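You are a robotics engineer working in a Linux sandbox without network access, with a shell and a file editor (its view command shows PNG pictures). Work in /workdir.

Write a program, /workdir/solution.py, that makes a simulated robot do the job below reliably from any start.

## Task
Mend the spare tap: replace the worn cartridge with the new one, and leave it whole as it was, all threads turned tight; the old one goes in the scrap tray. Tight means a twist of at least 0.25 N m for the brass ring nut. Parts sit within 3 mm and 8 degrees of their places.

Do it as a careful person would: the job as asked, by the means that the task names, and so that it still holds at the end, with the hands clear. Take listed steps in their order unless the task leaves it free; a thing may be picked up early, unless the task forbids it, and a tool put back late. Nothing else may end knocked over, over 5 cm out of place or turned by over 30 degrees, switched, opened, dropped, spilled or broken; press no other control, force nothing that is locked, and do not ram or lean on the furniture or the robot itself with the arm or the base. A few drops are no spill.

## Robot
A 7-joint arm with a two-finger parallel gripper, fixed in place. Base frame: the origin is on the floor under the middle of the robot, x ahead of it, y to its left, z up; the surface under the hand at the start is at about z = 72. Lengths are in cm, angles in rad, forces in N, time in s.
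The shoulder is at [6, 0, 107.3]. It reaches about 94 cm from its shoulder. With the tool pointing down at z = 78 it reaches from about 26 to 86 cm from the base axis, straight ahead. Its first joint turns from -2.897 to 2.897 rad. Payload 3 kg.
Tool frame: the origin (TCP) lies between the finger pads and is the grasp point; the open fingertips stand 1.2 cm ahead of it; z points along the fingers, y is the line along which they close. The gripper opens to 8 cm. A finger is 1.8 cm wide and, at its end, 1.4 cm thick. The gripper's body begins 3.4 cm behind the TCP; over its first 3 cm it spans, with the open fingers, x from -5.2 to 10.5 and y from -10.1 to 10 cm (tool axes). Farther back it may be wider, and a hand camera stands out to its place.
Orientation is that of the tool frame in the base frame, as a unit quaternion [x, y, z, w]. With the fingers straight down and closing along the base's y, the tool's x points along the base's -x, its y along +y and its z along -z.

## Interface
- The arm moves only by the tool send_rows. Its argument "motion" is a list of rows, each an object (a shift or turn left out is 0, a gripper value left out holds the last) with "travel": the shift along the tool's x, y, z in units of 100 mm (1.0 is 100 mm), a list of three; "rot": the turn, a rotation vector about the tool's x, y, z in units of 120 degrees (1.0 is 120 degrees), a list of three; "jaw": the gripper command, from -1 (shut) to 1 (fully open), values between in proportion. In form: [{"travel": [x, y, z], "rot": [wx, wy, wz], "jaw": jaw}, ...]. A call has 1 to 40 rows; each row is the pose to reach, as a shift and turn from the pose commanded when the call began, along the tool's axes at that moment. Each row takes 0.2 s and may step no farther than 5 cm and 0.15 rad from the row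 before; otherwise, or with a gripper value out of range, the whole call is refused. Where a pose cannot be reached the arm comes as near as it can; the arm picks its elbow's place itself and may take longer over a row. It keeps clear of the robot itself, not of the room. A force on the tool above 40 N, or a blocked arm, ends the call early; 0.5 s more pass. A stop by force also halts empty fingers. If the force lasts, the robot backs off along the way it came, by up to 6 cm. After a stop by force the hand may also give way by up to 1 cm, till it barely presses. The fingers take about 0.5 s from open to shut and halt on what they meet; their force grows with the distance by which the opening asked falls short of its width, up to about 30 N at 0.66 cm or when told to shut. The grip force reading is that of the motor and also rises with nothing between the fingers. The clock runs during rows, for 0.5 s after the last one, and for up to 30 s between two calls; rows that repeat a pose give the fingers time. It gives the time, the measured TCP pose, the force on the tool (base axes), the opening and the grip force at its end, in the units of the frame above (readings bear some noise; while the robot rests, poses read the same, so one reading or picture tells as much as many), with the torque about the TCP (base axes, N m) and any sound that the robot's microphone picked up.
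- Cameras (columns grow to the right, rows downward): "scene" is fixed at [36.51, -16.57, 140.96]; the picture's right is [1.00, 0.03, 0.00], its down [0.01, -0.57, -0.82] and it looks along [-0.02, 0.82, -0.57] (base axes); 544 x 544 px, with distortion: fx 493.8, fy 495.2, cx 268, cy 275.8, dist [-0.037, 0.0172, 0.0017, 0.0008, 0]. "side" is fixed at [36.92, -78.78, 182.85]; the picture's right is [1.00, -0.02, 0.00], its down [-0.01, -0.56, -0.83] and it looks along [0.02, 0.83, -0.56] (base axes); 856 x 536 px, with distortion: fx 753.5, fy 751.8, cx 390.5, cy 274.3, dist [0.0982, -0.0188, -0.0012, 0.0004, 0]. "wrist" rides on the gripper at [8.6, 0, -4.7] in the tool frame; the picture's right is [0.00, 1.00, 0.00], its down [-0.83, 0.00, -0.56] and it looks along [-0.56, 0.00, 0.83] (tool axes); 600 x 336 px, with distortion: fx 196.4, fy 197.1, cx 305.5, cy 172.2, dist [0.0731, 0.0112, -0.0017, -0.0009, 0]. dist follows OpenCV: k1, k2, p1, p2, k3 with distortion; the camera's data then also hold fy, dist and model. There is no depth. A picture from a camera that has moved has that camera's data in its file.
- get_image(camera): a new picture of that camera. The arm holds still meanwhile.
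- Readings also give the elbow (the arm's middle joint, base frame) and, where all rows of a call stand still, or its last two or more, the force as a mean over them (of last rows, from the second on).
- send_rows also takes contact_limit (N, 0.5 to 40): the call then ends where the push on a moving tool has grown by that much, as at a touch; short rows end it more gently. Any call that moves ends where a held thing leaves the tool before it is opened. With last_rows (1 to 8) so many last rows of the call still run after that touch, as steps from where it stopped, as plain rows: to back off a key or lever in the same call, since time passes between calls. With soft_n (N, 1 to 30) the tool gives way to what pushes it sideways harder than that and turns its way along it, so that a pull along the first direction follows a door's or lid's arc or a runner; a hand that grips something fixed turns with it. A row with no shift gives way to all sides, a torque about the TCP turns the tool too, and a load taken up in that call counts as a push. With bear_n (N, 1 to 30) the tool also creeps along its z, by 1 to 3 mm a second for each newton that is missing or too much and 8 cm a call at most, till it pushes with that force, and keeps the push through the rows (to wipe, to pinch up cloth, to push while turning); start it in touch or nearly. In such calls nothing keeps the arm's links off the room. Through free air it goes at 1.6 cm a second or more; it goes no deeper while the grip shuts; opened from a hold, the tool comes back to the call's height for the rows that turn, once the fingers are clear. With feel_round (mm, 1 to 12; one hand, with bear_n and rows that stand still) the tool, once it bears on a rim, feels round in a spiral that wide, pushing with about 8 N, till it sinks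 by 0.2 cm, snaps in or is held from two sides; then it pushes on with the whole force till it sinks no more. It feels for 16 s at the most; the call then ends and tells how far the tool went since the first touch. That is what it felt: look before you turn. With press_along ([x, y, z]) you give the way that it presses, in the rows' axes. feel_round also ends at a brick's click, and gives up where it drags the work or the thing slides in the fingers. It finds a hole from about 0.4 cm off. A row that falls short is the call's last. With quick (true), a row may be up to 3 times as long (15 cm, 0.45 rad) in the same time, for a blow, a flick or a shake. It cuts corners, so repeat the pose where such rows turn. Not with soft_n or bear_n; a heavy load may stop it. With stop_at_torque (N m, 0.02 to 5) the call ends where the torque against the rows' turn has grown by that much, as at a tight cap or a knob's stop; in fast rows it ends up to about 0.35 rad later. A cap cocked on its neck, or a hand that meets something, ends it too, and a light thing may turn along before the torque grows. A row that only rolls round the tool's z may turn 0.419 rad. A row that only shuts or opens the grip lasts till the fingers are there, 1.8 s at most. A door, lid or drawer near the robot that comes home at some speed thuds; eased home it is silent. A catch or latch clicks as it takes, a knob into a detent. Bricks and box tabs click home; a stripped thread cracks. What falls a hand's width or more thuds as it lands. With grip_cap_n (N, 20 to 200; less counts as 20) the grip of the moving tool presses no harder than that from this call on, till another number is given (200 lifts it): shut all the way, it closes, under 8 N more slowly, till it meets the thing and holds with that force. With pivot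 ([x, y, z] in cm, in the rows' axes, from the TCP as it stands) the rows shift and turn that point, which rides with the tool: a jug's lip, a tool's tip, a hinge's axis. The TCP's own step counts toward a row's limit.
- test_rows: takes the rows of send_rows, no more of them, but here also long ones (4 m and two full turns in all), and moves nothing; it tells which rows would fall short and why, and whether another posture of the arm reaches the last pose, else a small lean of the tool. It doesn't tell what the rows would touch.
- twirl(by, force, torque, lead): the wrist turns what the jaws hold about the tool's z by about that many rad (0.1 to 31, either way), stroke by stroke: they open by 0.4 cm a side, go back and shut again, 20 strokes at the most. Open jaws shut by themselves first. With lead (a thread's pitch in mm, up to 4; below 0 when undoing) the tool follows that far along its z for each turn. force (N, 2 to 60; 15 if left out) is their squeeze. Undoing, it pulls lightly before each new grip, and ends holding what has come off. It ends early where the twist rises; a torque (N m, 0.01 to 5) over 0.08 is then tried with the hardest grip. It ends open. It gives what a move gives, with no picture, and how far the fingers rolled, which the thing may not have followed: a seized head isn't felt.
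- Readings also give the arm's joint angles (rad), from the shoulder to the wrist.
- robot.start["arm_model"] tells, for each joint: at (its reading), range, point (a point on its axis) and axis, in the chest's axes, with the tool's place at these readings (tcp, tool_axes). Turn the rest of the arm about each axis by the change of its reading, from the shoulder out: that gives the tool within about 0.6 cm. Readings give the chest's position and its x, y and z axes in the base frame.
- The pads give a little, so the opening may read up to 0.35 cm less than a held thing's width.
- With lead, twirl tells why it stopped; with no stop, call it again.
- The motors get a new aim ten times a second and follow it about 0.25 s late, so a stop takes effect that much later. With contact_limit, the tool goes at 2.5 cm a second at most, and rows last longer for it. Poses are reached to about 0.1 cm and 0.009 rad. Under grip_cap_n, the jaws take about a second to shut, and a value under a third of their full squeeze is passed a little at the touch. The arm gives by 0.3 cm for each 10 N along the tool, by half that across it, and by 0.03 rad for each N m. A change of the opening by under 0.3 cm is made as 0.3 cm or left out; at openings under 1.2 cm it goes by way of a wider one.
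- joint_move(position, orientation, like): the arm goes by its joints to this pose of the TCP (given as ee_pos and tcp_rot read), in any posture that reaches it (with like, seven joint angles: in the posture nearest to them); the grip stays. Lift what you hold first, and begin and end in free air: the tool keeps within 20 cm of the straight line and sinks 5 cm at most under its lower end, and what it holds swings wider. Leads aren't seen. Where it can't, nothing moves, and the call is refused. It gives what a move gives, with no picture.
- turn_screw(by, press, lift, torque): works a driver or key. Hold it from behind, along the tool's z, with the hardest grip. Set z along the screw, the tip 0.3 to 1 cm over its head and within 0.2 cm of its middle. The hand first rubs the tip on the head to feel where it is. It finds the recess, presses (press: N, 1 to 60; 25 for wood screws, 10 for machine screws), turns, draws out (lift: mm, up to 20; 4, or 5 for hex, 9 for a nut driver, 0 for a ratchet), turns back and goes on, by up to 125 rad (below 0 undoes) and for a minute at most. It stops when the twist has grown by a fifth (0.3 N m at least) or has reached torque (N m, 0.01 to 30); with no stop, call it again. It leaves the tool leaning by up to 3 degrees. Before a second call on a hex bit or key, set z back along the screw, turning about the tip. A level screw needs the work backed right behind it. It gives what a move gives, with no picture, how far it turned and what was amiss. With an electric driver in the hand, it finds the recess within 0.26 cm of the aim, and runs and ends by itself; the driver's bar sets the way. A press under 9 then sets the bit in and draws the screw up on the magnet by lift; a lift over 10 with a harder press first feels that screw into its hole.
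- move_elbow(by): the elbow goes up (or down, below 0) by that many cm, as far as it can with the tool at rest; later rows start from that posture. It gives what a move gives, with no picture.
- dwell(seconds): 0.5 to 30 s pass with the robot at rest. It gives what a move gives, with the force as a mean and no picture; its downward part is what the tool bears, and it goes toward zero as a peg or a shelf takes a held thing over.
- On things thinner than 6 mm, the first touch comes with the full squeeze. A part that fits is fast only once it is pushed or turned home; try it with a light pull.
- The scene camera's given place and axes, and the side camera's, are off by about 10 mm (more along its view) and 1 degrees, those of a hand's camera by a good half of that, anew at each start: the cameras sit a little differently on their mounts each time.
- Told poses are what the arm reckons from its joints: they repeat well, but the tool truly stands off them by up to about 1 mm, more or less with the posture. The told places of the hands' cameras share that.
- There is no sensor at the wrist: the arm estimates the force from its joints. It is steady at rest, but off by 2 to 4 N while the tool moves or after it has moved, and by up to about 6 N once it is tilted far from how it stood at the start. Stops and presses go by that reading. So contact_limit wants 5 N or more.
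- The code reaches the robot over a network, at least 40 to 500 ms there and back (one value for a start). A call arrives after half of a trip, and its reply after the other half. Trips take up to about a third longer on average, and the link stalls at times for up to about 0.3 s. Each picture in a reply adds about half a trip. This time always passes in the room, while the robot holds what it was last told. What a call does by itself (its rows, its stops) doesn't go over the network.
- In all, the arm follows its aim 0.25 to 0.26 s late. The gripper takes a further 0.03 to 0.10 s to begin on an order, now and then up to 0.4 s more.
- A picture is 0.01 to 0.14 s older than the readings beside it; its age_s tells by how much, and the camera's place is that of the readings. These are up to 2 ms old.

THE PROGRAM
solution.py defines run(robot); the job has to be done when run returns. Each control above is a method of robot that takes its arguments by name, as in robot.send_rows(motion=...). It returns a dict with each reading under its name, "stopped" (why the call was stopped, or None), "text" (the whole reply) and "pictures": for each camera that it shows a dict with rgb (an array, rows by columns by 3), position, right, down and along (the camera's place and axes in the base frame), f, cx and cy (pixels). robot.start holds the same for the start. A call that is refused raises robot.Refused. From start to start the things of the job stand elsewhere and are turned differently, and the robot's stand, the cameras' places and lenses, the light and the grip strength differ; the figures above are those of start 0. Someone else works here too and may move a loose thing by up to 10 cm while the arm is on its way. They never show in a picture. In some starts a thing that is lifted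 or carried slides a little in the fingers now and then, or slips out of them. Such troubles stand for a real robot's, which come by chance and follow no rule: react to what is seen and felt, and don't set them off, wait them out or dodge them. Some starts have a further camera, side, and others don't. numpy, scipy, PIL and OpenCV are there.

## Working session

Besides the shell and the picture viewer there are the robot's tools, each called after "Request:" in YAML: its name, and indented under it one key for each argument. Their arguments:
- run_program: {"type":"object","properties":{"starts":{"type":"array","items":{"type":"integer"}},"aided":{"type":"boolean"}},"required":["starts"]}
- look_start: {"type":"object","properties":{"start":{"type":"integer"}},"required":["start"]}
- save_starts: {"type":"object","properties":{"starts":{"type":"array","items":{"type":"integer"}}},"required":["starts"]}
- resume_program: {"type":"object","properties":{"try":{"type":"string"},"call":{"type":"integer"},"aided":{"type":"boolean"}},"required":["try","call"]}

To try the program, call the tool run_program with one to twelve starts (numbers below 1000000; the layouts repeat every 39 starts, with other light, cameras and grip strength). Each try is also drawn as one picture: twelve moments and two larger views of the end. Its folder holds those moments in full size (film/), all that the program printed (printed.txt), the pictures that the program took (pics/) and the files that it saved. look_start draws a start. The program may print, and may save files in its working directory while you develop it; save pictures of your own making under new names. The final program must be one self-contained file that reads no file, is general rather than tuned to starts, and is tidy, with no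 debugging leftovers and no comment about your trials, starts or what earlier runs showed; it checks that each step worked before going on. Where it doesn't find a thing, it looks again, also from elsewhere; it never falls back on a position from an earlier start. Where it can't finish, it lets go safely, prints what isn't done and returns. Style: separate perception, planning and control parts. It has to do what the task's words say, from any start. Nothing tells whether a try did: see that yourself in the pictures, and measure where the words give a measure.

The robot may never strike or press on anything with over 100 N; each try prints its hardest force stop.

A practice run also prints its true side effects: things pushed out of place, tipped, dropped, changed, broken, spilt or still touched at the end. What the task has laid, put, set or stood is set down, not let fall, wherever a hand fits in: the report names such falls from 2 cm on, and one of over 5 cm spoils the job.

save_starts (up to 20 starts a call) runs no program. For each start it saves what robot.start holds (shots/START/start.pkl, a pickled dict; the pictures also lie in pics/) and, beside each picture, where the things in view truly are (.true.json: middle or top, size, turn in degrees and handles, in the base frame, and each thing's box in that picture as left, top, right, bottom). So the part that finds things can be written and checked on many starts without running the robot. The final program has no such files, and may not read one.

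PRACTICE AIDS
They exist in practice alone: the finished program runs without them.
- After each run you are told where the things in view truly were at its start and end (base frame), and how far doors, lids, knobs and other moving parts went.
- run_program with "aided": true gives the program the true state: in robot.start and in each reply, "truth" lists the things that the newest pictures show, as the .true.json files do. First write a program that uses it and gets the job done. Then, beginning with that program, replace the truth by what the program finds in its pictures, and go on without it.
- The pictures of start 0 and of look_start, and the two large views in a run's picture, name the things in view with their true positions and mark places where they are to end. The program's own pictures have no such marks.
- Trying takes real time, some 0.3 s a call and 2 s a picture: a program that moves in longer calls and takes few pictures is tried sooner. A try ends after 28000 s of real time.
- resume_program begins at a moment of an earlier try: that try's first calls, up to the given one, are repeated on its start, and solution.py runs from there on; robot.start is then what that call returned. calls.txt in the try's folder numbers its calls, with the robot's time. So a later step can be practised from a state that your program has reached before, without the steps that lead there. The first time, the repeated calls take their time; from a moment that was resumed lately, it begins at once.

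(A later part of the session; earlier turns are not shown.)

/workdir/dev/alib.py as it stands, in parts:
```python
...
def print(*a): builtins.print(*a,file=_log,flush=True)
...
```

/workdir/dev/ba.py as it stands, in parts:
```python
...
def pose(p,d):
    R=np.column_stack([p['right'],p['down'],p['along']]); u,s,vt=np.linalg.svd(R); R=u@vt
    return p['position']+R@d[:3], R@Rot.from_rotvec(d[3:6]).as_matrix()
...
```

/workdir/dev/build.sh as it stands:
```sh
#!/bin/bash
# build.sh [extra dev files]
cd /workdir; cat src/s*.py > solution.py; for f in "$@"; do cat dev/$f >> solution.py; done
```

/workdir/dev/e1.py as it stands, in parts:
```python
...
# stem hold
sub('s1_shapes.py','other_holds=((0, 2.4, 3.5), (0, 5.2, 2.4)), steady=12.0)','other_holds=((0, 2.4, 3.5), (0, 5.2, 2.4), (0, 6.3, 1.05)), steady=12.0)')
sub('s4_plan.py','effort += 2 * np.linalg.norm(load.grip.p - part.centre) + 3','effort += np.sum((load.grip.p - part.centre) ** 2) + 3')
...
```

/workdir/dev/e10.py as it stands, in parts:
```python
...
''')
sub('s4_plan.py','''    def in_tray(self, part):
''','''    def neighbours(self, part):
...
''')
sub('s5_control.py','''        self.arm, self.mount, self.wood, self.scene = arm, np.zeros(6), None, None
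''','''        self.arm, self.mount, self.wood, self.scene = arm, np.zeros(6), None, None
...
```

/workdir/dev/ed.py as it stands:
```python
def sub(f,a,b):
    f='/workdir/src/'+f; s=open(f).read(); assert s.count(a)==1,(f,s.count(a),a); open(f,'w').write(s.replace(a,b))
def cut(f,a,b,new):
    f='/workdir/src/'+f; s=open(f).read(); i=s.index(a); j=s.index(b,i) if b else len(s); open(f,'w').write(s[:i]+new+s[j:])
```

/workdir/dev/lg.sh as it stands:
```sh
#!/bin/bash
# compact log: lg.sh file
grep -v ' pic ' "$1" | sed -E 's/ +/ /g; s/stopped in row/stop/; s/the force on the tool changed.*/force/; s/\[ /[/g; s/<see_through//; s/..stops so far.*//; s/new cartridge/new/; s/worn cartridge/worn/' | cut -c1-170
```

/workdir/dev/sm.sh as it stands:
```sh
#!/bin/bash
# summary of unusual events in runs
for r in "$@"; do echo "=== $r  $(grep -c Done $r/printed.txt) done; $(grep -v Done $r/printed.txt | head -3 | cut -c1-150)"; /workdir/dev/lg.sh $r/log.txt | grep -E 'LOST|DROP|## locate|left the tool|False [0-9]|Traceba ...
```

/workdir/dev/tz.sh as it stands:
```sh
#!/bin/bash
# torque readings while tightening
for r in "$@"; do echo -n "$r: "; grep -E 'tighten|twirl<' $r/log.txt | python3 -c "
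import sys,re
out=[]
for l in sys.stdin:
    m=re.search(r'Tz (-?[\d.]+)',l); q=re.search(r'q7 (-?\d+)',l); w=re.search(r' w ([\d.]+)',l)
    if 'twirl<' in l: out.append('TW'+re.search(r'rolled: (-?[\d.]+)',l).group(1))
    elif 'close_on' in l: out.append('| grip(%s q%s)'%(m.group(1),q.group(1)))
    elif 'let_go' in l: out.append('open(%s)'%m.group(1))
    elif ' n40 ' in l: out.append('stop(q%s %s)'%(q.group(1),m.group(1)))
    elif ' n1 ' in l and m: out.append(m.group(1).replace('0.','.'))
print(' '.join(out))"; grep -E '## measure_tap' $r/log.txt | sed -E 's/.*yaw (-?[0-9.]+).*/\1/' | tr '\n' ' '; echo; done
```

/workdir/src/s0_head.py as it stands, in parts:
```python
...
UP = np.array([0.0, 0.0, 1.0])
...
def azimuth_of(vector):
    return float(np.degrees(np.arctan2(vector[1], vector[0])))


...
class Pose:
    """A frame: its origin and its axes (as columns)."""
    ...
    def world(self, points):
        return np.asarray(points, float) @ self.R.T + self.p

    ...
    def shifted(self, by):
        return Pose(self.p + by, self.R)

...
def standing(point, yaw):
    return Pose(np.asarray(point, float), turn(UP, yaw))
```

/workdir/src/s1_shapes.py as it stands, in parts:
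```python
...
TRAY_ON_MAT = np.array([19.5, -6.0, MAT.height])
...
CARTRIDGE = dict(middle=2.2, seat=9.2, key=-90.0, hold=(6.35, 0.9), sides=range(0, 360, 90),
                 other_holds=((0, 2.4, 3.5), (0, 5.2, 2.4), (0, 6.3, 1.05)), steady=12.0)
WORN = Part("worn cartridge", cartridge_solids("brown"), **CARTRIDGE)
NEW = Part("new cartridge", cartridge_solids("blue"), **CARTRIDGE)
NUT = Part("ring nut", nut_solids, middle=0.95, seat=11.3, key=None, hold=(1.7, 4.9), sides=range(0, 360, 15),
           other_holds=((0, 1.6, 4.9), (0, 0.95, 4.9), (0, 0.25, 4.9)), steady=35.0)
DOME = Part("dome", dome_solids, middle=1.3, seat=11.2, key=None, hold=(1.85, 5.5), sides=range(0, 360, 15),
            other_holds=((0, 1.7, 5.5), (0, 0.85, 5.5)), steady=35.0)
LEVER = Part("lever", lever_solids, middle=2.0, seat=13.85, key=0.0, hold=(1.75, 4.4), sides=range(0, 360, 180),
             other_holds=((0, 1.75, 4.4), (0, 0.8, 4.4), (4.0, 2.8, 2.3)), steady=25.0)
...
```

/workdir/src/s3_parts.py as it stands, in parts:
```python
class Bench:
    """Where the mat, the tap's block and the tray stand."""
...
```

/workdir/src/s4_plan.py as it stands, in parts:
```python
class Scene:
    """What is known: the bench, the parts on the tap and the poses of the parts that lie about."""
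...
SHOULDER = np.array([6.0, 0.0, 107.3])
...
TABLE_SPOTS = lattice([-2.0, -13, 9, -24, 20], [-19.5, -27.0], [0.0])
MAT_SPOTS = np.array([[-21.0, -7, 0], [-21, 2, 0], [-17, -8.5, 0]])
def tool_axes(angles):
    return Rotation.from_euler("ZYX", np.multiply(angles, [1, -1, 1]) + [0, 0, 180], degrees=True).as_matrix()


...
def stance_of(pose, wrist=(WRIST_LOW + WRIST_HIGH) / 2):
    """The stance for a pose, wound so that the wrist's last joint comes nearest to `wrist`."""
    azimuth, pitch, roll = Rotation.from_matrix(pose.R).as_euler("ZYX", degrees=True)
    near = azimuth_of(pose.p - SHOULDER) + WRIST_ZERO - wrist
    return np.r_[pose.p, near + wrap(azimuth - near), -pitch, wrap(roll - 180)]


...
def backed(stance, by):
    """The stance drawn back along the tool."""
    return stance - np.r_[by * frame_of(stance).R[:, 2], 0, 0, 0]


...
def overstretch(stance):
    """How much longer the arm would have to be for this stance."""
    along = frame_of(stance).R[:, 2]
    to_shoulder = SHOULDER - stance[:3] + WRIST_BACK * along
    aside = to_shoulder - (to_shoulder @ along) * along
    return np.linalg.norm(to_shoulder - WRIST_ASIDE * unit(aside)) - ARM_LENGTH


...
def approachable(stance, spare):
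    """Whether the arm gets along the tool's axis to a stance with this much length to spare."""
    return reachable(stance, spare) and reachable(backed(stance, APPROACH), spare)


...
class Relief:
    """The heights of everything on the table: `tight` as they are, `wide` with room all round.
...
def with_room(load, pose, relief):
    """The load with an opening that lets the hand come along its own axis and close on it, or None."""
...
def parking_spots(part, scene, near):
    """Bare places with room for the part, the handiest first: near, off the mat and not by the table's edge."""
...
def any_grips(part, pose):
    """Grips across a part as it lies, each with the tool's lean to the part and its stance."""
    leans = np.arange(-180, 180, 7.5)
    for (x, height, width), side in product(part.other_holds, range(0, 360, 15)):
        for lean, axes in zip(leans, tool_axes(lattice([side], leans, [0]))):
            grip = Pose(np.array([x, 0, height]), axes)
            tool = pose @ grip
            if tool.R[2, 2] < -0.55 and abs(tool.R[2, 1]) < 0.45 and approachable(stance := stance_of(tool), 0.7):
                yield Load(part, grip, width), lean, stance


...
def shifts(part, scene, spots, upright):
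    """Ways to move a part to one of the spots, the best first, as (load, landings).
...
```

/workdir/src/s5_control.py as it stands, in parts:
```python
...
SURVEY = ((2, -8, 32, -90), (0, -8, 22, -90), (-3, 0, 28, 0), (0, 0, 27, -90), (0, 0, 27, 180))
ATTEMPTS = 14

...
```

View /workdir/runs/041_start101/film.png

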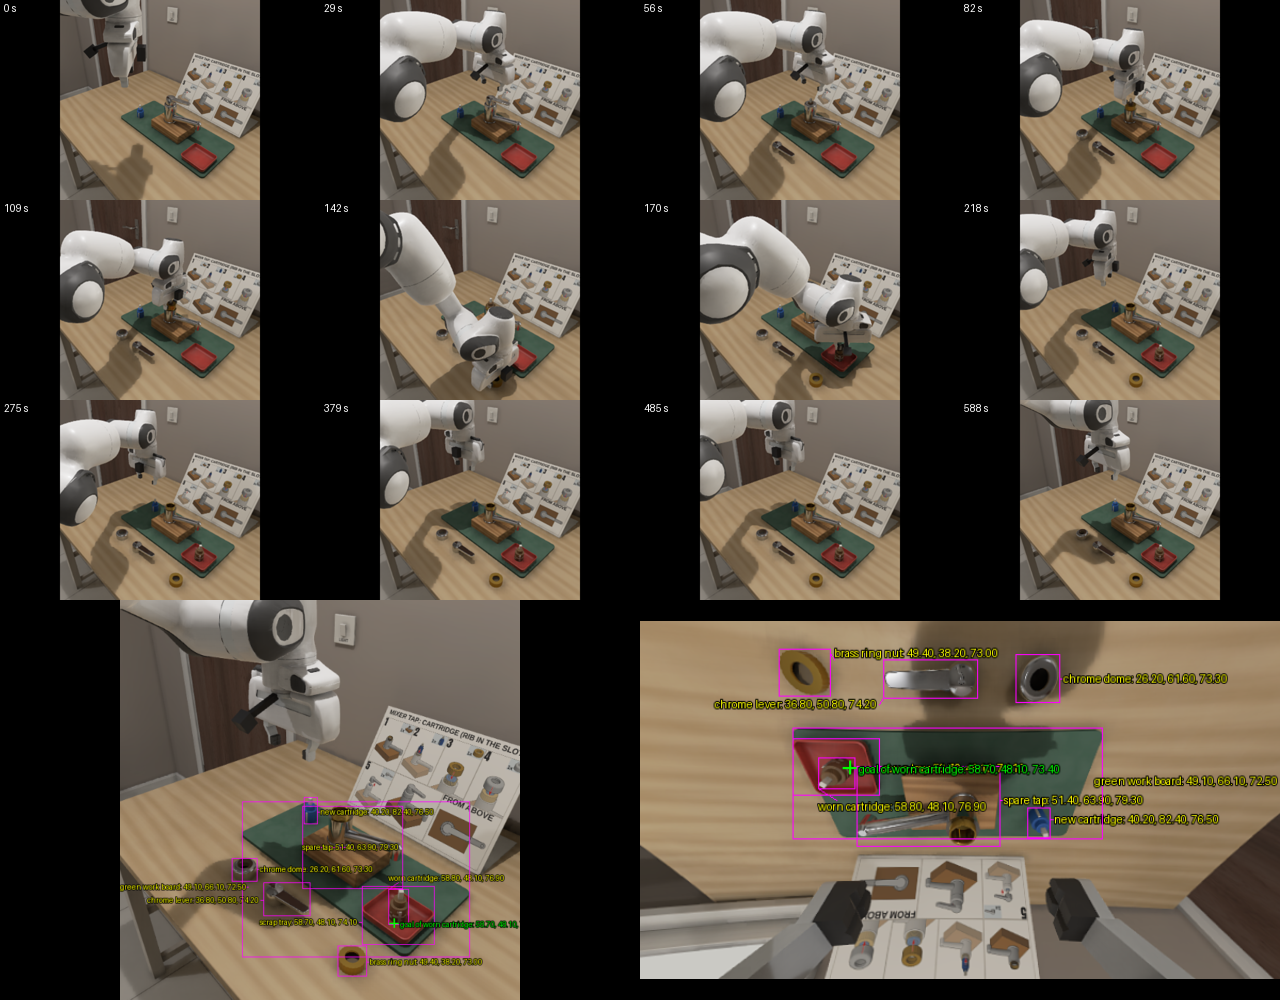

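```bash
cd /workdir/dev && cat t18.py | head -30; cat > t31.py <<'EOF'
exec(open('ld.py').read())
block=standing([47.7,67.5,73],-45)@standing([2,0,0],0); mat=block.shifted(-UP)
bench=Bench(mat,block,mat@standing(TRAY_ON_MAT,0))
S=Scene(bench); S.stack=[]; S.bare=list(bench.mat.world(TABLE_SPOTS))+list(bench.mat.world(MAT_SPOTS))
T=bench.tap
S.loose={LEVER:standing(T.world([0,-19.5,-1]),-45),DOME:standing(T.world([-11,-19.5,-1]),0),NUT:standing(T.world([22,-19.5,-1]),0)}
for u,v in ((-15.28,4.96),(-15.78,5.32),(-15.78,7),(-15.78,9),(-20,6),(-11,7)):
    part=NEW; S.loose[NEW]=standing(T.world([u,v,0]),-120); pose=S.loose[NEW]
    relief=Relief(S,part); G=list(any_grips(part,pose)); R=[g for g in G if with_room(g[0],pose,relief)]
    o=list(islice(shifts(part,S,parking_spots(part,S,pose.p),True),3))
    print(u,v,'r %.1f'%np.hypot(*(pose.p-SHOULDER)[:2]),'grips',len(G),'room',len(R),'ways',len(o),sorted({(round(g[2][4]),g[0].width) for g in G}),sorted({(round(g[2][4]),g[0].width) for g in R}))
    for p in (0,30,45,60,75):
        print('   ',p,[round(overstretch(x),1) for x in (s:=stance_of(Pose(pose.p+5.2*UP,tool_axes([azimuth_of(pose.p-SHOULDER),p,0]))),backed(s,7))],end='')
    print()
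EOF
OMP_NUM_THREADS=1 python t31.py; cd ..; dev/lg.sh runs/041_start101/log.txt | awk '/confirm LOST \[40/{f=1} f' | grep -v 'look_round<\|withdraw<\|## look_round' | cut -c1-150 | head -24
```

```text
import sys,glob,time
exec(''.join(open(f).read() for f in sorted(glob.glob('/workdir/src/s[0-4]*.py'))))
np.set_printoptions(precision=1,suppress=True,linewidth=200)
def scene(tap):
    mat=standing(np.r_[tap,72]+2*heading(-45),-45); S=Scene(Bench(mat,mat.shifted(UP),mat@standing(TRAY_ON_MAT,0)))
    S.bare=list(mat.world(TABLE_SPOTS))+list(mat.world(MAT_SPOTS)); S.stack=[]
    T=S.bench.tap
    S.loose={LEVER:T@standing([0,-19.5,-1],0),DOME:T@standing([-11,-19.5,-1],0),NUT:T@standing([-22,-19.5,-1],0)}
    return S
def show(S,part,tag):
    t0=time.time(); g=fitting_grip(part,S); T=S.bench.tap
    if g is not None: print(tag,'fit grip az',stance_of(S.loose[part]@g)[3].round(),'fit',fitting_stance(part,g,S)[3].round()); return
    o=next(shifts(part,S,parking_spots(part,S,S.loose[part].p),True),None)
    if o is None: print(tag,'NONE %.1fs'%(time.time()-t0)); return
    l,L=o; L=L[0]; print(tag,'hold',l.grip.p[2],'pick',stance_of(S.loose[part]@l.grip)[3:],'land',T.local(L.pose.p)[:2],L.stance[3:],'tilt %.0f drop %.1f'%(L.pose.tilt,L.drop),'%.1fs'%(time.time()-t0))
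def rest(S,part,u,v,az,tilt,roll):
    R=Rotation.from_euler('ZYZ',[az,tilt,roll],degrees=True).as_matrix(); p=S.bench.tap.world([u,v,0])-R@part.centre
    return Pose(settle(part.fine,S.bench,p[None],R[None])[0],R)
if __name__=='__main__':
  for tap in ([47.7,67.5],[47.7,46.3]):
    S=scene(tap)
    for u,v,y in((-16.5,0,-60),(-11,-3,32),(-11,4,0),(-18,4,20)):
        S.loose[NEW]=S.bench.tap@standing([u,v,0],y+45); show(S,NEW,'new %d %d'%(u,v))
    del S.loose[NEW]
    for part,tilt,roll in((NEW,90,0),(NUT,180,0),(DOME,90,0),(LEVER,90,90),(LEVER,23,0),(LEVER,162,0)):
        for u,v,az in((-14,-6,30),(8,-9,200),(3,-26,100)):
            old=S.loose.get(part); S.loose[part]=rest(S,part,u,v,az,tilt,roll); show(S,part,'%s t%d @%d,%d az%d'%(part.name[:5],tilt,u,v,az))
            if old: S.loose[part]=old
            else: del S.loose[part]
 ## confirm LOST [40.37 81.92 75.21]
 ## set_aside LOST [40.37 81.92 75.21]
 ## install LOST [40.37 81.92 75.21]
 ## locate new at [-15.28 4.96 0.01] yaw -108 tilt 0 rib True 3.6s
120 test every row is in reach 
121 test every row is in reach 
122 t260 travel<pick<carry n11 [-14.27 0.16 87.98] [417 45 0] q3 -4 q7 -126 F[-2 -2 -3] w 7.99 
123 t261 jaws<pick<carry n3 [-14.29 0.16 87.97] [417 45 0] q3 -4 q7 -126 F[-2 -2 -3] w 5.51 
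124 t262 pick<carry<stand_up n4 [-14.27 0.16 83.19] [417 45 0] q3 -8 q7 -122 F[-3 -2 -2] w 5.51 
 ## confirm new at [-15.28 4.96 0.01] yaw -108 tilt 0 0.0s
125 t264 pick<carry<stand_up n3 [-14.77 2.48 80.67] [417 45 0] q3 -1 q7 -129 F[-3 -3 -3] w 5.51 
 ## confirm new at [-15.28 4.96 0.01] yaw -108 tilt 0 0.0s
126 t266 feel<pick<carry n7 [-15.3 5. 78.19] [417 45 0] q3 6 q7 -140 F[-3 -3 -4] w 5.51 
127 t268 jaws<close_on<pick n3 [-15.31 5. 78.21] [417 45 0] q3 6 q7 -140 F[-3 -2 -4] w 2.31 
128 t269 travel<land<carry n34 [-15.26 5. 85.72] [417 45 0] q3 6 q7 -138 F[-5 -1 -5] w 0.00 stop 5: the held thing left the tool; the commande 
 ## set_aside LOST [40.41 81.93 85.72]
 ## install LOST [40.41 81.93 85.72]
 ## locate new at [-15.79 5.32 0.01] yaw -120 tilt 0 rib True 3.8s
 ## clear_round new False LOST? 0.0s
 ## set_aside LOST [40.26 82.53 75.21]
 ## install LOST [40.26 82.53 75.21]
 ## locate new at [-15.78 5.33 0.01] yaw -120 tilt 0 rib True 3.9s
 ## clear_round new False LOST? 0.0s
 ## set_aside LOST [40.27 82.53 75.21]  File "/workdir/dev/t31.py", line 13
    print('   ',p,[round(overstretch(x),1) for x in (s:=stance_of(Pose(pose.p+5.2*UP,tool_axes([azimuth_of(pose.p-SHOULDER),p,0]))),backed(s,7))],end='')
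                                                     ^^^^^^^^^^^^^^^^^^^^^^^^^^^^^^^^^^^^^^^^^^^^^^^^^^^^^^^^^^^^^^^^^^^^^^^^^^^^^^
SyntaxError: assignment expression cannot be used in a comprehension iterable expression
```

```bash
cd /workdir/dev && python - <<'EOF'
s=open('t31.py').read()
s=s.replace("        print('   ',p,[round(overstretch(x),1) for x in (s:=stance_of(Pose(pose.p+5.2*UP,tool_axes([azimuth_of(pose.p-SHOULDER),p,0]))),backed(s,7))],end='')",
"        s=stance_of(Pose(pose.p+5.2*UP,tool_axes([azimuth_of(pose.p-SHOULDER),p,0]))); print('   ',p,'%.1f %.1f'%(overstretch(s),overstretch(backed(s,7))),end='')")
open('t31.py','w').write(s)
EOF
OMP_NUM_THREADS=1 python t31.py
```

```text
-15.28 4.96 r 88.8 grips 21 room 1 ways 3 [(-53, 1.05), (-53, 2.4), (-45, 1.05), (-45, 2.4), (45, 1.05), (45, 2.4), (52, 1.05), (52, 2.4), (53, 1.05), (53, 2.4)] [(52, 2.4)]
    0 8.8 8.4    30 0.7 -3.8    45 -0.9 -7.0    60 -0.4 -7.3    75 0.8 -6.2
-15.78 5.32 r 89.3 grips 3 room 0 ways 0 [(-53, 1.05), (53, 1.05)] []
    0 9.3 8.9    30 1.2 -3.3    45 -0.4 -6.5    60 0.1 -6.9    75 1.3 -5.7
-15.78 7 r 90.8 grips 0 room 0 ways 0 [] []
    0 10.8 10.4    30 2.7 -1.8    45 1.1 -5.0    60 1.5 -5.4    75 2.8 -4.2
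-15.78 9 r 92.7 grips 0 room 0 ways 0 [] []
    0 12.7 12.3    30 4.5 0.1    45 2.9 -3.2    60 3.2 -3.7    75 4.6 -2.4
-20 6 r 91.6 grips 0 room 0 ways 0 [] []
    0 11.6 11.2    30 3.4 -1.0    45 1.8 -4.2    60 2.2 -4.7    75 3.5 -3.5
-11 7 r 89.1 grips 8 room 0 ways 0 [(-53, 1.05), (-45, 1.05), (45, 1.05), (52, 1.05), (53, 1.05)] []
    0 9.2 8.8    30 1.1 -3.4    45 -0.5 -6.6    60 -0.1 -7.0    75 1.1 -5.8
```

```bash
cd /workdir/dev && cat > e12.py <<'EOF'
from ed import *
sub('s1_shapes.py','(0, 6.3, 1.05)','(0, 6.6, 1.05)')
sub('s4_plan.py','approachable(stance := stance_of(tool), 0.7)','approachable(stance := stance_of(tool), 0.2)')
sub('s5_control.py','ATTEMPTS = 14','ATTEMPTS = 22')
EOF
python e12.py; OMP_NUM_THREADS=1 python t31.py | grep grips | cut -c1-60; cd ..; grep -n "other_holds" src/*.py | cut -c1-160; dev/build.sh proxy.py
```

```text
-15.28 4.96 r 88.8 grips 33 room 10 ways 3 [(-53, 1.05), (-5
-15.78 5.32 r 89.3 grips 21 room 12 ways 3 [(-53, 1.05), (-5
-15.78 7 r 90.8 grips 0 room 0 ways 0 [] []
-15.78 9 r 92.7 grips 0 room 0 ways 0 [] []
-20 6 r 91.6 grips 0 room 0 ways 0 [] []
-11 7 r 89.1 grips 27 room 0 ways 0 [(-53, 1.05), (-53, 2.4)
src/s1_shapes.py:137:    which the fingers take it for fitting, from one of its `sides`; `other_holds` serve to move it
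src/s1_shapes.py:149:    other_holds: tuple
src/s1_shapes.py:160:                 other_holds=((0, 2.4, 3.5), (0, 5.2, 2.4), (0, 6.6, 1.05)), steady=12.0)
src/s1_shapes.py:164:           other_holds=((0, 1.6, 4.9), (0, 0.95, 4.9), (0, 0.25, 4.9)), steady=35.0)
src/s1_shapes.py:166:            other_holds=((0, 1.7, 5.5), (0, 0.85, 5.5)), steady=35.0)
src/s1_shapes.py:168:             other_holds=((0, 1.75, 4.4), (0, 0.8, 4.4), (4.0, 2.8, 2.3)), steady=25.0)
src/s4_plan.py:267:    for (x, height, width), side in product(part.other_holds, range(0, 360, 15)):
src/s6_job.py:90:        holds = [part.hold] + [(height, width) for x, height, width in part.other_holds if x == 0]
```

Request:
run_program:
  starts: [112,113,114,115,116,117,118,119,120,121,122,123]

```text
start 112: the program ran to its end; ended at 437 s after 198 calls; force stops 0; side effects: none; picture: runs/042_start112/film.png
truly, at the start (base frame, cm): new cartridge middle [45.9, 68.0, 76.5], turned 13.0 degrees; chrome dome middle [54.8, 60.5, 85.5], turned -45.0 degrees; chrome lever middle [57.7, 57.6, 89.0], turned -45.0 degrees; scrap tray top [65.8, 41.0, 73.4], turned -45.0 degrees
truly, at the end (base frame, cm): new cartridge middle [54.8, 60.5, 85.7], turned -46.0 degrees; chrome dome middle [54.9, 60.5, 85.5], turned -46.0 degrees; chrome lever middle [57.7, 57.6, 89.0], turned -46.0 degrees; worn cartridge middle [65.9, 41.0, 76.9], turned 0.0 degrees; scrap tray top [65.8, 41.0, 73.4], turned -45.0 degrees; spare tap middle [58.6, 56.8, 79.3], turned -46.0 degrees; green work board middle [56.2, 59.1, 72.5], turned -45.0 degrees; scrap tray middle [65.8, 41.0, 74.1], turned -45.0 degrees
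Done: take off the lever
Done: take off the dome
Done: take off the ring nut
Done: put the worn cartridge in the scrap tray
Done: fit the new cartridge
Done: fit the ring nut
Done: fit the dome
Done: fit the lever

start 113: the program ran to its end; ended at 646 s after 255 calls; force stops 0; side effects: none; picture: runs/042_start113/film.png
truly, at the start (base frame, cm): new cartridge middle [38.7, 75.6, 76.5], turned -115.0 degrees; chrome dome middle [47.7, 67.5, 85.5], turned -45.0 degrees; chrome lever middle [50.6, 64.7, 89.0], turned -45.0 degrees; scrap tray top [58.7, 48.1, 73.4], turned -45.0 degrees
truly, at the end (base frame, cm): new cartridge middle [47.4, 67.5, 85.7], turned -45.0 degrees; chrome dome middle [47.5, 67.5, 85.5], turned -45.0 degrees; chrome lever middle [50.3, 64.6, 89.0], turned -45.0 degrees; worn cartridge middle [58.6, 48.2, 76.9], turned 0.0 degrees; scrap tray top [58.7, 48.1, 73.4], turned -45.0 degrees; spare tap middle [51.2, 63.8, 79.3], turned -45.0 degrees; green work board middle [49.1, 66.1, 72.5], turned -45.0 degrees; scrap tray middle [58.7, 48.1, 74.1], turned -45.0 degrees
Done: take off the lever
Done: take off the dome
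Done: take off the ring nut
Done: put the worn cartridge in the scrap tray
Done: fit the new cartridge
Done: fit the ring nut
Done: fit the dome
Done: fit the lever

start 114: the program ran to its end; ended at 501 s after 223 calls; force stops 0; side effects: none; picture: runs/042_start114/film.png
truly, at the start (base frame, cm): new cartridge middle [38.2, 68.8, 76.5], turned 15.0 degrees; chrome dome middle [47.7, 60.5, 85.5], turned -45.0 degrees; chrome lever middle [50.6, 57.6, 89.0], turned -45.0 degrees; scrap tray top [58.7, 41.0, 73.4], turned -45.0 degrees
truly, at the end (base frame, cm): new cartridge middle [47.5, 60.4, 85.7], turned -45.0 degrees; chrome dome middle [47.5, 60.5, 85.5], turned -52.0 degrees; chrome lever middle [50.4, 57.6, 89.0], turned -44.0 degrees; worn cartridge middle [58.7, 41.1, 76.9], turned 0.0 degrees; scrap tray top [58.7, 41.0, 73.4], turned -45.0 degrees; spare tap middle [51.3, 56.8, 79.3], turned -44.0 degrees; green work board middle [49.2, 59.0, 72.5], turned -45.0 degrees; scrap tray middle [58.7, 41.0, 74.1], turned -45.0 degrees; tap leaflet middle [61.5, 80.3, 85.3], turned -44.0 degrees
Done: take off the lever
Done: take off the dome
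Done: take off the ring nut
Done: put the worn cartridge in the scrap tray
Done: fit the new cartridge
Done: fit the ring nut
Done: fit the dome
Done: fit the lever

start 115: the program ran to its end; ended at 831 s after 355 calls; force stops 0; side effects: none; picture: runs/042_start115/film.png
truly, at the start (base frame, cm): new cartridge middle [35.7, 62.2, 76.5], turned -20.0 degrees; chrome dome middle [47.7, 53.4, 85.5], turned -45.0 degrees; chrome lever middle [50.6, 50.5, 89.0], turned -45.0 degrees; scrap tray top [58.7, 33.9, 73.4], turned -45.0 degrees; spare tap middle [51.4, 49.7, 79.3], turned -45.0 degrees; green work board middle [49.1, 52.0, 72.5], turned -45.0 degrees; scrap tray middle [58.7, 33.9, 74.1], turned -45.0 degrees
truly, at the end (base frame, cm): new cartridge middle [47.6, 53.4, 85.7], turned -45.0 degrees; chrome dome middle [47.7, 53.5, 85.5], turned -28.0 degrees; chrome lever middle [50.5, 50.5, 89.0], turned -46.0 degrees; worn cartridge middle [58.8, 34.0, 76.9], turned 0.0 degrees; scrap tray top [58.7, 34.0, 73.4], turned -45.0 degrees; spare tap middle [51.4, 49.7, 79.3], turned -45.0 degrees; green work board middle [49.2, 52.0, 72.5], turned -45.0 degrees; scrap tray middle [58.7, 34.0, 74.1], turned -45.0 degrees
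Done: take off the lever
Done: take off the dome
Done: take off the ring nut
Done: put the worn cartridge in the scrap tray
Done: fit the new cartridge
Done: fit the ring nut
Done: fit the dome
Done: fit the lever

start 116: the program ran to its end; ended at 460 s after 206 calls; force stops 0; side effects: none; picture: runs/042_start116/film.png
truly, at the start (base frame, cm): new cartridge middle [35.5, 71.8, 76.5], turned -82.0 degrees; chrome dome middle [47.7, 60.5, 85.5], turned -45.0 degrees; chrome lever middle [50.6, 57.6, 89.0], turned -45.0 degrees; scrap tray top [58.7, 41.0, 73.4], turned -45.0 degrees
truly, at the end (base frame, cm): new cartridge middle [47.7, 60.5, 85.7], turned -45.0 degrees; chrome dome middle [47.7, 60.5, 85.5], turned -46.0 degrees; chrome lever middle [50.6, 57.6, 89.0], turned -45.0 degrees; worn cartridge middle [58.7, 41.0, 76.9], turned 0.0 degrees; scrap tray top [58.7, 41.0, 73.4], turned -45.0 degrees; spare tap middle [51.4, 56.8, 79.3], turned -45.0 degrees; green work board middle [49.2, 59.1, 72.5], turned -45.0 degrees; scrap tray middle [58.7, 41.0, 74.1], turned -45.0 degrees
Done: take off the lever
Done: take off the dome
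Done: take off the ring nut
Done: put the worn cartridge in the scrap tray
Done: fit the new cartridge
Done: fit the ring nut
Done: fit the dome
Done: fit the lever

start 117: the program ran to its end; ended at 439 s after 198 calls; force stops 0; side effects: none; picture: runs/042_start117/film.png
truly, at the start (base frame, cm): new cartridge middle [27.2, 68.1, 76.5], turned -5.0 degrees; chrome dome middle [40.7, 60.5, 85.5], turned -45.0 degrees; chrome lever middle [43.5, 57.6, 89.0], turned -45.0 degrees; scrap tray top [51.6, 41.0, 73.4], turned -45.0 degrees
truly, at the end (base frame, cm): new cartridge middle [40.7, 60.5, 85.7], turned -47.0 degrees; chrome dome middle [40.8, 60.5, 85.5], turned -47.0 degrees; chrome lever middle [43.5, 57.5, 89.0], turned -48.0 degrees; worn cartridge middle [51.6, 41.2, 76.9], turned 0.0 degrees; scrap tray top [51.6, 41.0, 73.4], turned -45.0 degrees; spare tap middle [44.3, 56.7, 79.3], turned -47.0 degrees; green work board middle [42.1, 59.1, 72.5], turned -45.0 degrees; scrap tray middle [51.6, 41.0, 74.1], turned -45.0 degrees
Done: take off the lever
Done: take off the dome
Done: take off the ring nut
Done: put the worn cartridge in the scrap tray
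Done: fit the new cartridge
Done: fit the ring nut
Done: fit the dome
Done: fit the lever

start 118: the program ran to its end; ended at 820 s after 327 calls; force stops 0; side effects: none; picture: runs/042_start118/film.png
truly, at the start (base frame, cm): new cartridge middle [41.3, 69.7, 76.5], turned 123.0 degrees; chrome dome middle [51.3, 64.0, 85.5], turned -45.0 degrees; chrome lever middle [54.1, 61.1, 89.0], turned -45.0 degrees; scrap tray top [62.2, 44.5, 73.4], turned -45.0 degrees
truly, at the end (base frame, cm): new cartridge middle [51.2, 64.0, 85.7], turned -46.0 degrees; chrome dome middle [51.2, 64.0, 85.5], turned -45.0 degrees; chrome lever middle [54.1, 61.1, 89.0], turned -45.0 degrees; worn cartridge middle [62.1, 44.3, 76.9], turned 0.0 degrees; scrap tray top [62.2, 44.5, 73.4], turned -45.0 degrees; spare tap middle [54.9, 60.3, 79.3], turned -45.0 degrees; green work board middle [52.7, 62.6, 72.5], turned -45.0 degrees; scrap tray middle [62.2, 44.5, 74.1], turned -45.0 degrees
Done: take off the lever
Done: take off the dome
Done: take off the ring nut
Done: put the worn cartridge in the scrap tray
Done: fit the new cartridge
Done: fit the ring nut
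Done: fit the dome
Done: fit the lever

start 119: the program ran to its end; ended at 511 s after 246 calls; force stops 0; side effects: none; picture: runs/042_start119/film.png
truly, at the start (base frame, cm): new cartridge middle [41.0, 66.1, 76.5], turned -88.0 degrees; chrome dome middle [51.3, 56.9, 85.5], turned -45.0 degrees; chrome lever middle [54.1, 54.0, 89.0], turned -45.0 degrees; scrap tray top [62.2, 37.5, 73.4], turned -45.0 degrees
truly, at the end (base frame, cm): new cartridge middle [51.2, 57.0, 85.7], turned -45.0 degrees; chrome dome middle [51.2, 57.0, 85.5], turned 180.0 degrees; chrome lever middle [54.1, 54.1, 89.0], turned -45.0 degrees; worn cartridge middle [62.4, 37.7, 76.9], turned 0.0 degrees; scrap tray top [62.2, 37.5, 73.4], turned -45.0 degrees; spare tap middle [54.9, 53.3, 79.3], turned -45.0 degrees; green work board middle [52.7, 55.5, 72.5], turned -45.0 degrees; scrap tray middle [62.2, 37.5, 74.1], turned -45.0 degrees
Done: take off the lever
Done: take off the dome
Done: take off the ring nut
Done: put the worn cartridge in the scrap tray
Done: fit the new cartridge
Done: fit the ring nut
Done: fit the dome
Done: fit the lever

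start 120: the program ran to its end; ended at 479 s after 207 calls; force stops 0; side effects: none; picture: runs/042_start120/film.png
truly, at the start (base frame, cm): new cartridge middle [33.4, 69.2, 76.5], turned 31.0 degrees; chrome dome middle [44.2, 64.0, 85.5], turned -45.0 degrees; chrome lever middle [47.1, 61.1, 89.0], turned -45.0 degrees; scrap tray top [55.2, 44.5, 73.4], turned -45.0 degrees; scrap tray middle [55.2, 44.5, 74.1], turned -45.0 degrees; spare tap middle [47.9, 60.3, 79.3], turned -45.0 degrees
truly, at the end (base frame, cm): new cartridge middle [44.1, 64.0, 85.7], turned -45.0 degrees; chrome dome middle [44.1, 64.1, 85.5], turned -45.0 degrees; chrome lever middle [46.9, 61.2, 89.0], turned -46.0 degrees; worn cartridge middle [55.4, 44.5, 76.9], turned 0.0 degrees; scrap tray top [55.2, 44.6, 73.4], turned -45.0 degrees; spare tap middle [47.8, 60.3, 79.3], turned -45.0 degrees; green work board middle [45.6, 62.6, 72.5], turned -45.0 degrees; scrap tray middle [55.2, 44.6, 74.1], turned -45.0 degrees
Done: take off the lever
Done: take off the dome
Done: take off the ring nut
Done: put the worn cartridge in the scrap tray
Done: fit the new cartridge
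Done: fit the ring nut
Done: fit the dome
Done: fit the lever

start 121: the program ran to its end; ended at 444 s after 212 calls; force stops 0; side effects: none; picture: runs/042_start121/film.png
truly, at the start (base frame, cm): new cartridge middle [36.7, 67.5, 76.5], turned -79.0 degrees; chrome dome middle [47.7, 60.5, 85.5], turned -45.0 degrees; chrome lever middle [50.6, 57.6, 89.0], turned -45.0 degrees; scrap tray top [58.7, 41.0, 73.4], turned -45.0 degrees
truly, at the end (base frame, cm): new cartridge middle [47.7, 60.4, 85.7], turned -46.0 degrees; chrome dome middle [47.7, 60.5, 85.5], turned -46.0 degrees; chrome lever middle [50.6, 57.6, 89.0], turned -46.0 degrees; worn cartridge middle [58.7, 41.0, 76.9], turned 1.0 degrees; scrap tray top [58.7, 41.0, 73.4], turned -45.0 degrees; spare tap middle [51.4, 56.8, 79.3], turned -46.0 degrees; green work board middle [49.2, 59.1, 72.5], turned -45.0 degrees; scrap tray middle [58.7, 41.0, 74.1], turned -45.0 degrees
Done: take off the lever
Done: take off the dome
Done: take off the ring nut
Done: put the worn cartridge in the scrap tray
Done: fit the new cartridge
Done: fit the ring nut
Done: fit the dome
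Done: fit the lever

start 122: the program ran to its end; ended at 537 s after 228 calls; force stops 0; side effects: none; picture: runs/042_start122/film.png
truly, at the start (base frame, cm): new cartridge middle [33.7, 68.3, 76.5], turned 116.0 degrees; chrome dome middle [44.2, 64.0, 85.5], turned -45.0 degrees; chrome lever middle [47.1, 61.1, 89.0], turned -45.0 degrees; scrap tray top [55.2, 44.5, 73.4], turned -45.0 degrees
truly, at the end (base frame, cm): new cartridge middle [44.0, 63.9, 85.7], turned -43.0 degrees; chrome dome middle [44.1, 64.0, 85.5], turned -44.0 degrees; chrome lever middle [47.0, 61.1, 89.0], turned -44.0 degrees; worn cartridge middle [55.1, 44.5, 76.9], turned 0.0 degrees; scrap tray top [55.2, 44.5, 73.4], turned -45.0 degrees; spare tap middle [47.8, 60.3, 79.3], turned -45.0 degrees; green work board middle [45.6, 62.6, 72.5], turned -45.0 degrees; scrap tray middle [55.2, 44.5, 74.1], turned -45.0 degrees
Done: take off the lever
Done: take off the dome
Done: take off the ring nut
Done: put the worn cartridge in the scrap tray
Done: fit the new cartridge
Done: fit the ring nut
Done: fit the dome
Done: fit the lever

start 123: the program ran to its end; ended at 496 s after 216 calls; force stops 0; side effects: none; picture: runs/042_start123/film.png
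truly, at the start (base frame, cm): new cartridge middle [43.9, 69.1, 76.5], turned 64.0 degrees; chrome dome middle [54.8, 60.5, 85.5], turned -45.0 degrees; chrome lever middle [57.7, 57.6, 89.0], turned -45.0 degrees; scrap tray top [65.8, 41.0, 73.4], turned -45.0 degrees
truly, at the end (base frame, cm): new cartridge middle [54.7, 60.4, 85.7], turned -46.0 degrees; chrome dome middle [54.8, 60.5, 85.5], turned -46.0 degrees; chrome lever middle [57.7, 57.6, 89.0], turned -45.0 degrees; worn cartridge middle [65.9, 41.1, 76.9], turned 0.0 degrees; scrap tray top [65.8, 41.0, 73.4], turned -45.0 degrees; spare tap middle [58.5, 56.8, 79.3], turned -45.0 degrees; green work board middle [56.2, 59.1, 72.5], turned -45.0 degrees; scrap tray middle [65.8, 41.0, 74.1], turned -45.0 degrees
Done: take off the lever
Done: take off the dome
Done: take off the ring nut
Done: put the worn cartridge in the scrap tray
Done: fit the new cartridge
Done: fit the ring nut
Done: fit the dome
Done: fit the lever
```

```bash
cd /workdir; dev/sm.sh runs/042_start{113,115,118} | grep -v 'scrap ====' | cut -c1-110 | uniq | head -50; dev/tz.sh runs/04[12]_start* | grep TW | python3 -c "
import sys,re,numpy as np
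for l in sys.stdin:
    st=l.split('|')[1:]; v=[float(x) for x in re.findall(r' (-?\d?\.\d+)(?= )',st[-1].split(')',1)[1])]
    print(l[9:17],len(st),len(v),'base %.2f'%np.median(v[:max(len(v)-14,4)]),v[-4:],end='; ' )
"
```

```text
=== runs/042_start113  8 done; 
 ## locate new at [-12.01 -0.69 0.01] yaw 152 tilt 0 rib True 3.9s
 ## confirm LOST [38.81 75.52 75.21]
 ## locate new at [-19.91 -6.16 0.01] yaw 158 tilt 0 rib True 7.6s
 ## locate new at [-21.98 -19.37 -0.99] yaw 120 tilt 0 rib True 4.5s
=== runs/042_start115  8 done; 
 89 t203 insert<install n3 [-0.05 0.17 88.53] [225 -1 1] q3 17 q7 16 F[0 -2 0] w 0.84 stop 3: it sank and bear
164 t363 travel<insert<install n22 [-9.2 -16.51 77.31] [225 0 0] q3 8 q7 26 F[0 0 -2] w 0.00 stop 4: the held 
 ## locate dome at [-10.25 -18.86 -0.99] yaw 0 tilt 0 rib True 4.0s
182 t407 travel<insert<install n27 [-5.61 -10.38 88.17] [299 0 0] q3 3 q7 -59 F[-1 -1 -3] w 0.00 stop 15: the 
 ## locate dome not loose rib True 3.9s
 ## locate dome not loose rib True 3.7s
 ## locate dome at [-13.44 -28.43 1.62] yaw -152 tilt 178 rib True 30.3s
 ## locate dome at [-5.6 -17.25 1.59] yaw -3 tilt 179 rib True 8.1s
 ## locate dome at [-12.28 -20.23 1.86] yaw -149 tilt 93 rib True 4.0s
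 ## locate dome at [-12.09 -19.91 -0.99] yaw 0 tilt 0 rib True 3.6s
=== runs/042_start118  8 done; 
 ## locate new at [-11.14 -3.1 0.01] yaw 32 tilt 0 rib True 4.0s
 ## confirm LOST [41.23 69.57 75.21]
 ## locate new at [-10.94 4.27 0.01] yaw 14 tilt 0 rib True 7.8s
 ## clear_round new False LOST? 0.0s
 ## locate new at [-10.94 4.28 0.01] yaw 14 tilt 0 rib True 3.8s
 ## clear_round new False LOST? 0.0s
 ## locate new at [-10.92 4.28 0.01] yaw 14 tilt 0 rib True 3.8s
 ## clear_round new False LOST? 0.0s
 ## locate new at [-10.95 4.29 0.01] yaw 14 tilt 0 rib True 3.8s
 ## clear_round new False LOST? 0.0s
 ## locate new at [-10.93 4.29 0.01] yaw 14 tilt 0 rib True 3.8s
 ## clear_round new False LOST? 0.0s
 ## locate new at [-10.93 4.28 0.01] yaw 14 tilt 0 rib True 3.9s
 ## clear_round new False LOST? 0.0s
 ## locate new at [-10.96 4.27 0.01] yaw 14 tilt 0 rib True 3.8s
 ## clear_round new False LOST? 0.0s
 ## locate new at [-10.94 4.28 0.01] yaw 14 tilt 0 rib True 3.1s
 ## clear_round new False LOST? 0.0s
 ## locate new at [-10.93 4.28 0.01] yaw 14 tilt 0 rib True 3.8s
 ## clear_round new False LOST? 0.0s
 ## locate new at [-10.93 4.28 0.01] yaw 16 tilt 0 rib True 3.6s
 ## locate new at [-15.01 -8.29 0.01] yaw -46 tilt 0 rib True 3.9s
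211 t565 travel<insert<install n25 [-10.75 -9.39 85.55] [269 0 0] q3 2 q7 -24 F[0 0 0] w 0.00 stop 14: the hel
 ## locate ring nut at [-11.45 -10.31 0. ] yaw 0 tilt 0 rib True 2.8s
start100 1 43 base 0.08 [0.34, 0.3, 0.4, 0.28]; start102 1 46 base 0.00 [0.05, 0.32, 0.44, 0.59]; start103 1 51 base -0.12 [0.23, 0.12, 0.35, 0.34]; start104 1 51 base -0.01 [0.27, 0.31, 0.45, 0.33]; start105 1 45 base -0.01 [0.12, 0.25, 0.34, 0.3]; start106 1 52 base 0.01 [0.32, 0.44, 0.47, 0.53]; start107 1 41 base 0.08 [0.35, 0.33, 0.58, 0.62]; start108 1 45 base -0.08 [0.19, 0.2, 0.45, 0.66]; start109 1 52 base -0.04 [0.14, 0.24, 0.49, 0.45]; start110 1 38 base 0.09 [0.25, 0.34, 0.6, 0.63]; start111 1 54 base 0.05 [0.17, 0.42, 0.43, 0.69]; start112 1 46 base 0.08 [0.13, 0.42, 0.64, 0.6]; start113 1 48 base 0.01 [0.21, 0.35, 0.43, 0.43]; start114 1 52 base 0.10 [0.17, 0.59, 0.49, 0.74]; start115 1 39 base -0.18 [0.01, 0.04, 0.2, 0.41]; start116 1 48 base 0.11 [0.3, 0.38, 0.35, 0.69]; start117 1 45 base 0.13 [0.5, 0.51, 0.33, 0.75]; start118 1 49 base 0.12 [0.24, 0.26, 0.33, 0.53]; start119 1 49 base -0.05 [0.26, 0.28, 0.49, 0.71]; start120 1 56 base -0.01 [0.34, 0.35, 0.57, 0.64]; start121 1 53 base -0.02 [0.34, 0.46, 0.68, 0.35]; start122 1 48 base 0.07 [0.39, 0.19, 0.6, 0.64]; start123 1 45 base -0.04 [0.35, 0.22, 0.37, 0.33]; 
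```

```bash
cd /workdir && for s in 041_start100 041_start105 042_start123 041_start104; do grep -n 'roll<tighten' runs/$s/log.txt | tail -1 | cut -c1-60; done; tail -3 runs/041_start100/calls.txt | cut -c1-100; cp solution.py dev/keep_solution.py; cat > solution.py <<'EOF'
import numpy as np
def run(robot):
    out = []
    for i in range(22):
        r = robot.send_rows(motion=[{"rot": [0, 0, 2 / 120]}])
        t = r.get("truth") or []
        t = t["things"] if isinstance(t, dict) else t
        y = {x["name"]: x.get("yaw") for x in t}
        out.append("%.2f(%s,%s)" % (r["wrist_torque"][2], y.get("spare tap"), y.get("brass ring nut")))
    print(" ".join(out).replace(".0,", ",").replace(".0)", ")"))
    print([l for l in r["text"].splitlines() if "heard" in l])
EOF
```

```text
193:161 t370 roll<tighten<screw_down      n1 [ 0.03 -0.   86
218:180 t399 roll<tighten<screw_down      n1 [-0.02 -0.09 85
215:177 t414 roll<tighten<screw_down      n1 [ 0.01  0.09 86
488:390 t867 roll<tighten<screw_down      n1 [-0.03  0.   86
199 461.5 s send_rows
200 463.2 s send_rows
201 467.2 s send_rows
```

Request:
resume_program:
  try: "runs/041_start100"
  call: 161
  aided: true

```text
start 100: the program ran to its end; ended at 390 s after 22 calls; force stops 0; side effects: tap nut is still touched; picture: runs/043_start100/film.png
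truly, at the start (base frame, cm): new cartridge middle [39.4, 63.6, 76.5], turned 145.0 degrees; chrome dome middle [51.3, 56.9, 85.5], turned -45.0 degrees; chrome lever middle [54.1, 54.0, 89.0], turned -45.0 degrees; scrap tray top [62.2, 37.5, 73.4], turned -45.0 degrees
truly, at the end (base frame, cm): new cartridge middle [51.0, 57.1, 85.7], turned -45.0 degrees; brass ring nut middle [51.1, 57.1, 85.2], turned 165.0 degrees; chrome dome middle [29.7, 50.9, 73.3], turned -45.0 degrees; chrome lever middle [40.4, 40.2, 74.2], turned -45.0 degrees; worn cartridge middle [62.1, 37.5, 76.9], turned 0.0 degrees; scrap tray top [62.2, 37.5, 73.4], turned -45.0 degrees; spare tap middle [54.8, 53.3, 79.3], turned -46.0 degrees; green work board middle [52.7, 55.5, 72.5], turned -45.0 degrees; tap leaflet middle [70.6, 72.4, 85.3], turned -45.0 degrees; scrap tray middle [62.2, 37.5, 74.1], turned -45.0 degrees
0.36(-45,None) 0.27(-45,None) 0.12(-45,None) 0.48(-45,None) 0.64(-45,None) 0.64(-45,None) 0.77(-45,None) 0.67(-45,None) 0.67(-45,None) 0.65(-45,None) 0.61(-45,None) 0.60(-46,None) 0.57(-46,None) 0.42(-46,None) 0.38(-46,None) 0.45(-46,None) 0.43(-46,None) 0.23(-46,None) 0.26(-46,None) 0.16(-46,None) 0.01(-46,None) 0.65(-46,None)
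[]
```

Request:
resume_program:
  try: "runs/041_start105"
  call: 180
  aided: true

```text
start 105: the program ran to its end; ended at 417 s after 22 calls; force stops 0; side effects: tap nut is still touched; picture: runs/044_start105/film.png
truly, at the start (base frame, cm): new cartridge middle [43.4, 66.8, 76.5], turned -49.0 degrees; chrome dome middle [54.8, 60.5, 85.5], turned -45.0 degrees; chrome lever middle [57.7, 57.6, 89.0], turned -45.0 degrees; scrap tray top [65.8, 41.0, 73.4], turned -45.0 degrees; scrap tray middle [65.8, 41.0, 74.1], turned -45.0 degrees
truly, at the end (base frame, cm): new cartridge middle [54.7, 60.6, 85.7], turned -47.0 degrees; brass ring nut middle [54.8, 60.6, 85.2], turned 174.0 degrees; chrome dome middle [33.2, 54.6, 73.3], turned -45.0 degrees; chrome lever middle [43.9, 43.9, 74.2], turned -45.0 degrees; worn cartridge middle [65.8, 41.0, 76.9], turned 0.0 degrees; scrap tray top [65.8, 41.0, 73.4], turned -45.0 degrees; spare tap middle [58.4, 56.8, 79.3], turned -46.0 degrees; green work board middle [56.2, 59.1, 72.5], turned -45.0 degrees; scrap tray middle [65.8, 41.0, 74.1], turned -45.0 degrees; tap leaflet middle [71.7, 83.2, 85.3], turned -50.0 degrees
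0.28(-45,None) 0.47(-45,None) 0.61(-45,None) 0.48(-45,None) 0.42(-45,None) 0.16(-45,None) 0.12(-45,None) 0.09(-45,None) 0.09(-45,None) 0.10(-45,None) -0.08(-45,None) -0.09(-45,None) -0.06(-45,None) 0.43(-45,None) 0.73(-45,None) 0.43(-45,None) 0.65(-45,None) 0.62(-46,None) 0.60(-46,None) 0.57(-46,None) 0.57(-46,None) 0.43(-46,None)
[]
```

Request:
resume_program:
  try: "runs/042_start123"
  call: 177
  aided: true

```text
start 123: the program ran to its end; ended at 437 s after 22 calls; force stops 0; side effects: tap nut is still touched; picture: runs/045_start123/film.png
truly, at the start (base frame, cm): new cartridge middle [43.9, 69.1, 76.5], turned 64.0 degrees; chrome dome middle [54.8, 60.5, 85.5], turned -45.0 degrees; chrome lever middle [57.7, 57.6, 89.0], turned -45.0 degrees; scrap tray top [65.8, 41.0, 73.4], turned -45.0 degrees
truly, at the end (base frame, cm): new cartridge middle [54.6, 60.5, 85.7], turned -49.0 degrees; brass ring nut middle [54.7, 60.6, 85.2], turned -54.0 degrees; chrome dome middle [33.1, 54.5, 73.3], turned -45.0 degrees; chrome lever middle [43.8, 43.8, 74.2], turned -45.0 degrees; worn cartridge middle [65.9, 41.1, 76.9], turned 0.0 degrees; scrap tray top [65.8, 41.0, 73.4], turned -45.0 degrees; spare tap middle [58.2, 56.7, 79.3], turned -48.0 degrees; green work board middle [56.2, 59.1, 72.5], turned -45.0 degrees; scrap tray middle [65.8, 41.0, 74.1], turned -45.0 degrees; tap leaflet middle [81.2, 71.3, 85.3], turned -51.0 degrees
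0.11(-45,None) -0.03(-45,None) 0.26(-45,None) 0.21(-45,None) 0.54(-45,None) 0.09(-45,None) 0.76(-46,None) 0.92(-47,None) 0.81(-47,None) 0.88(-47,None) 0.45(-48,None) 0.77(-48,None) 0.78(-48,None) 0.70(-48,None) 0.63(-48,None) 0.55(-48,None) 0.46(-48,None) 0.45(-48,None) 0.41(-48,None) 0.27(-48,None) 0.01(-48,None) -0.03(-48,None)
[]
```

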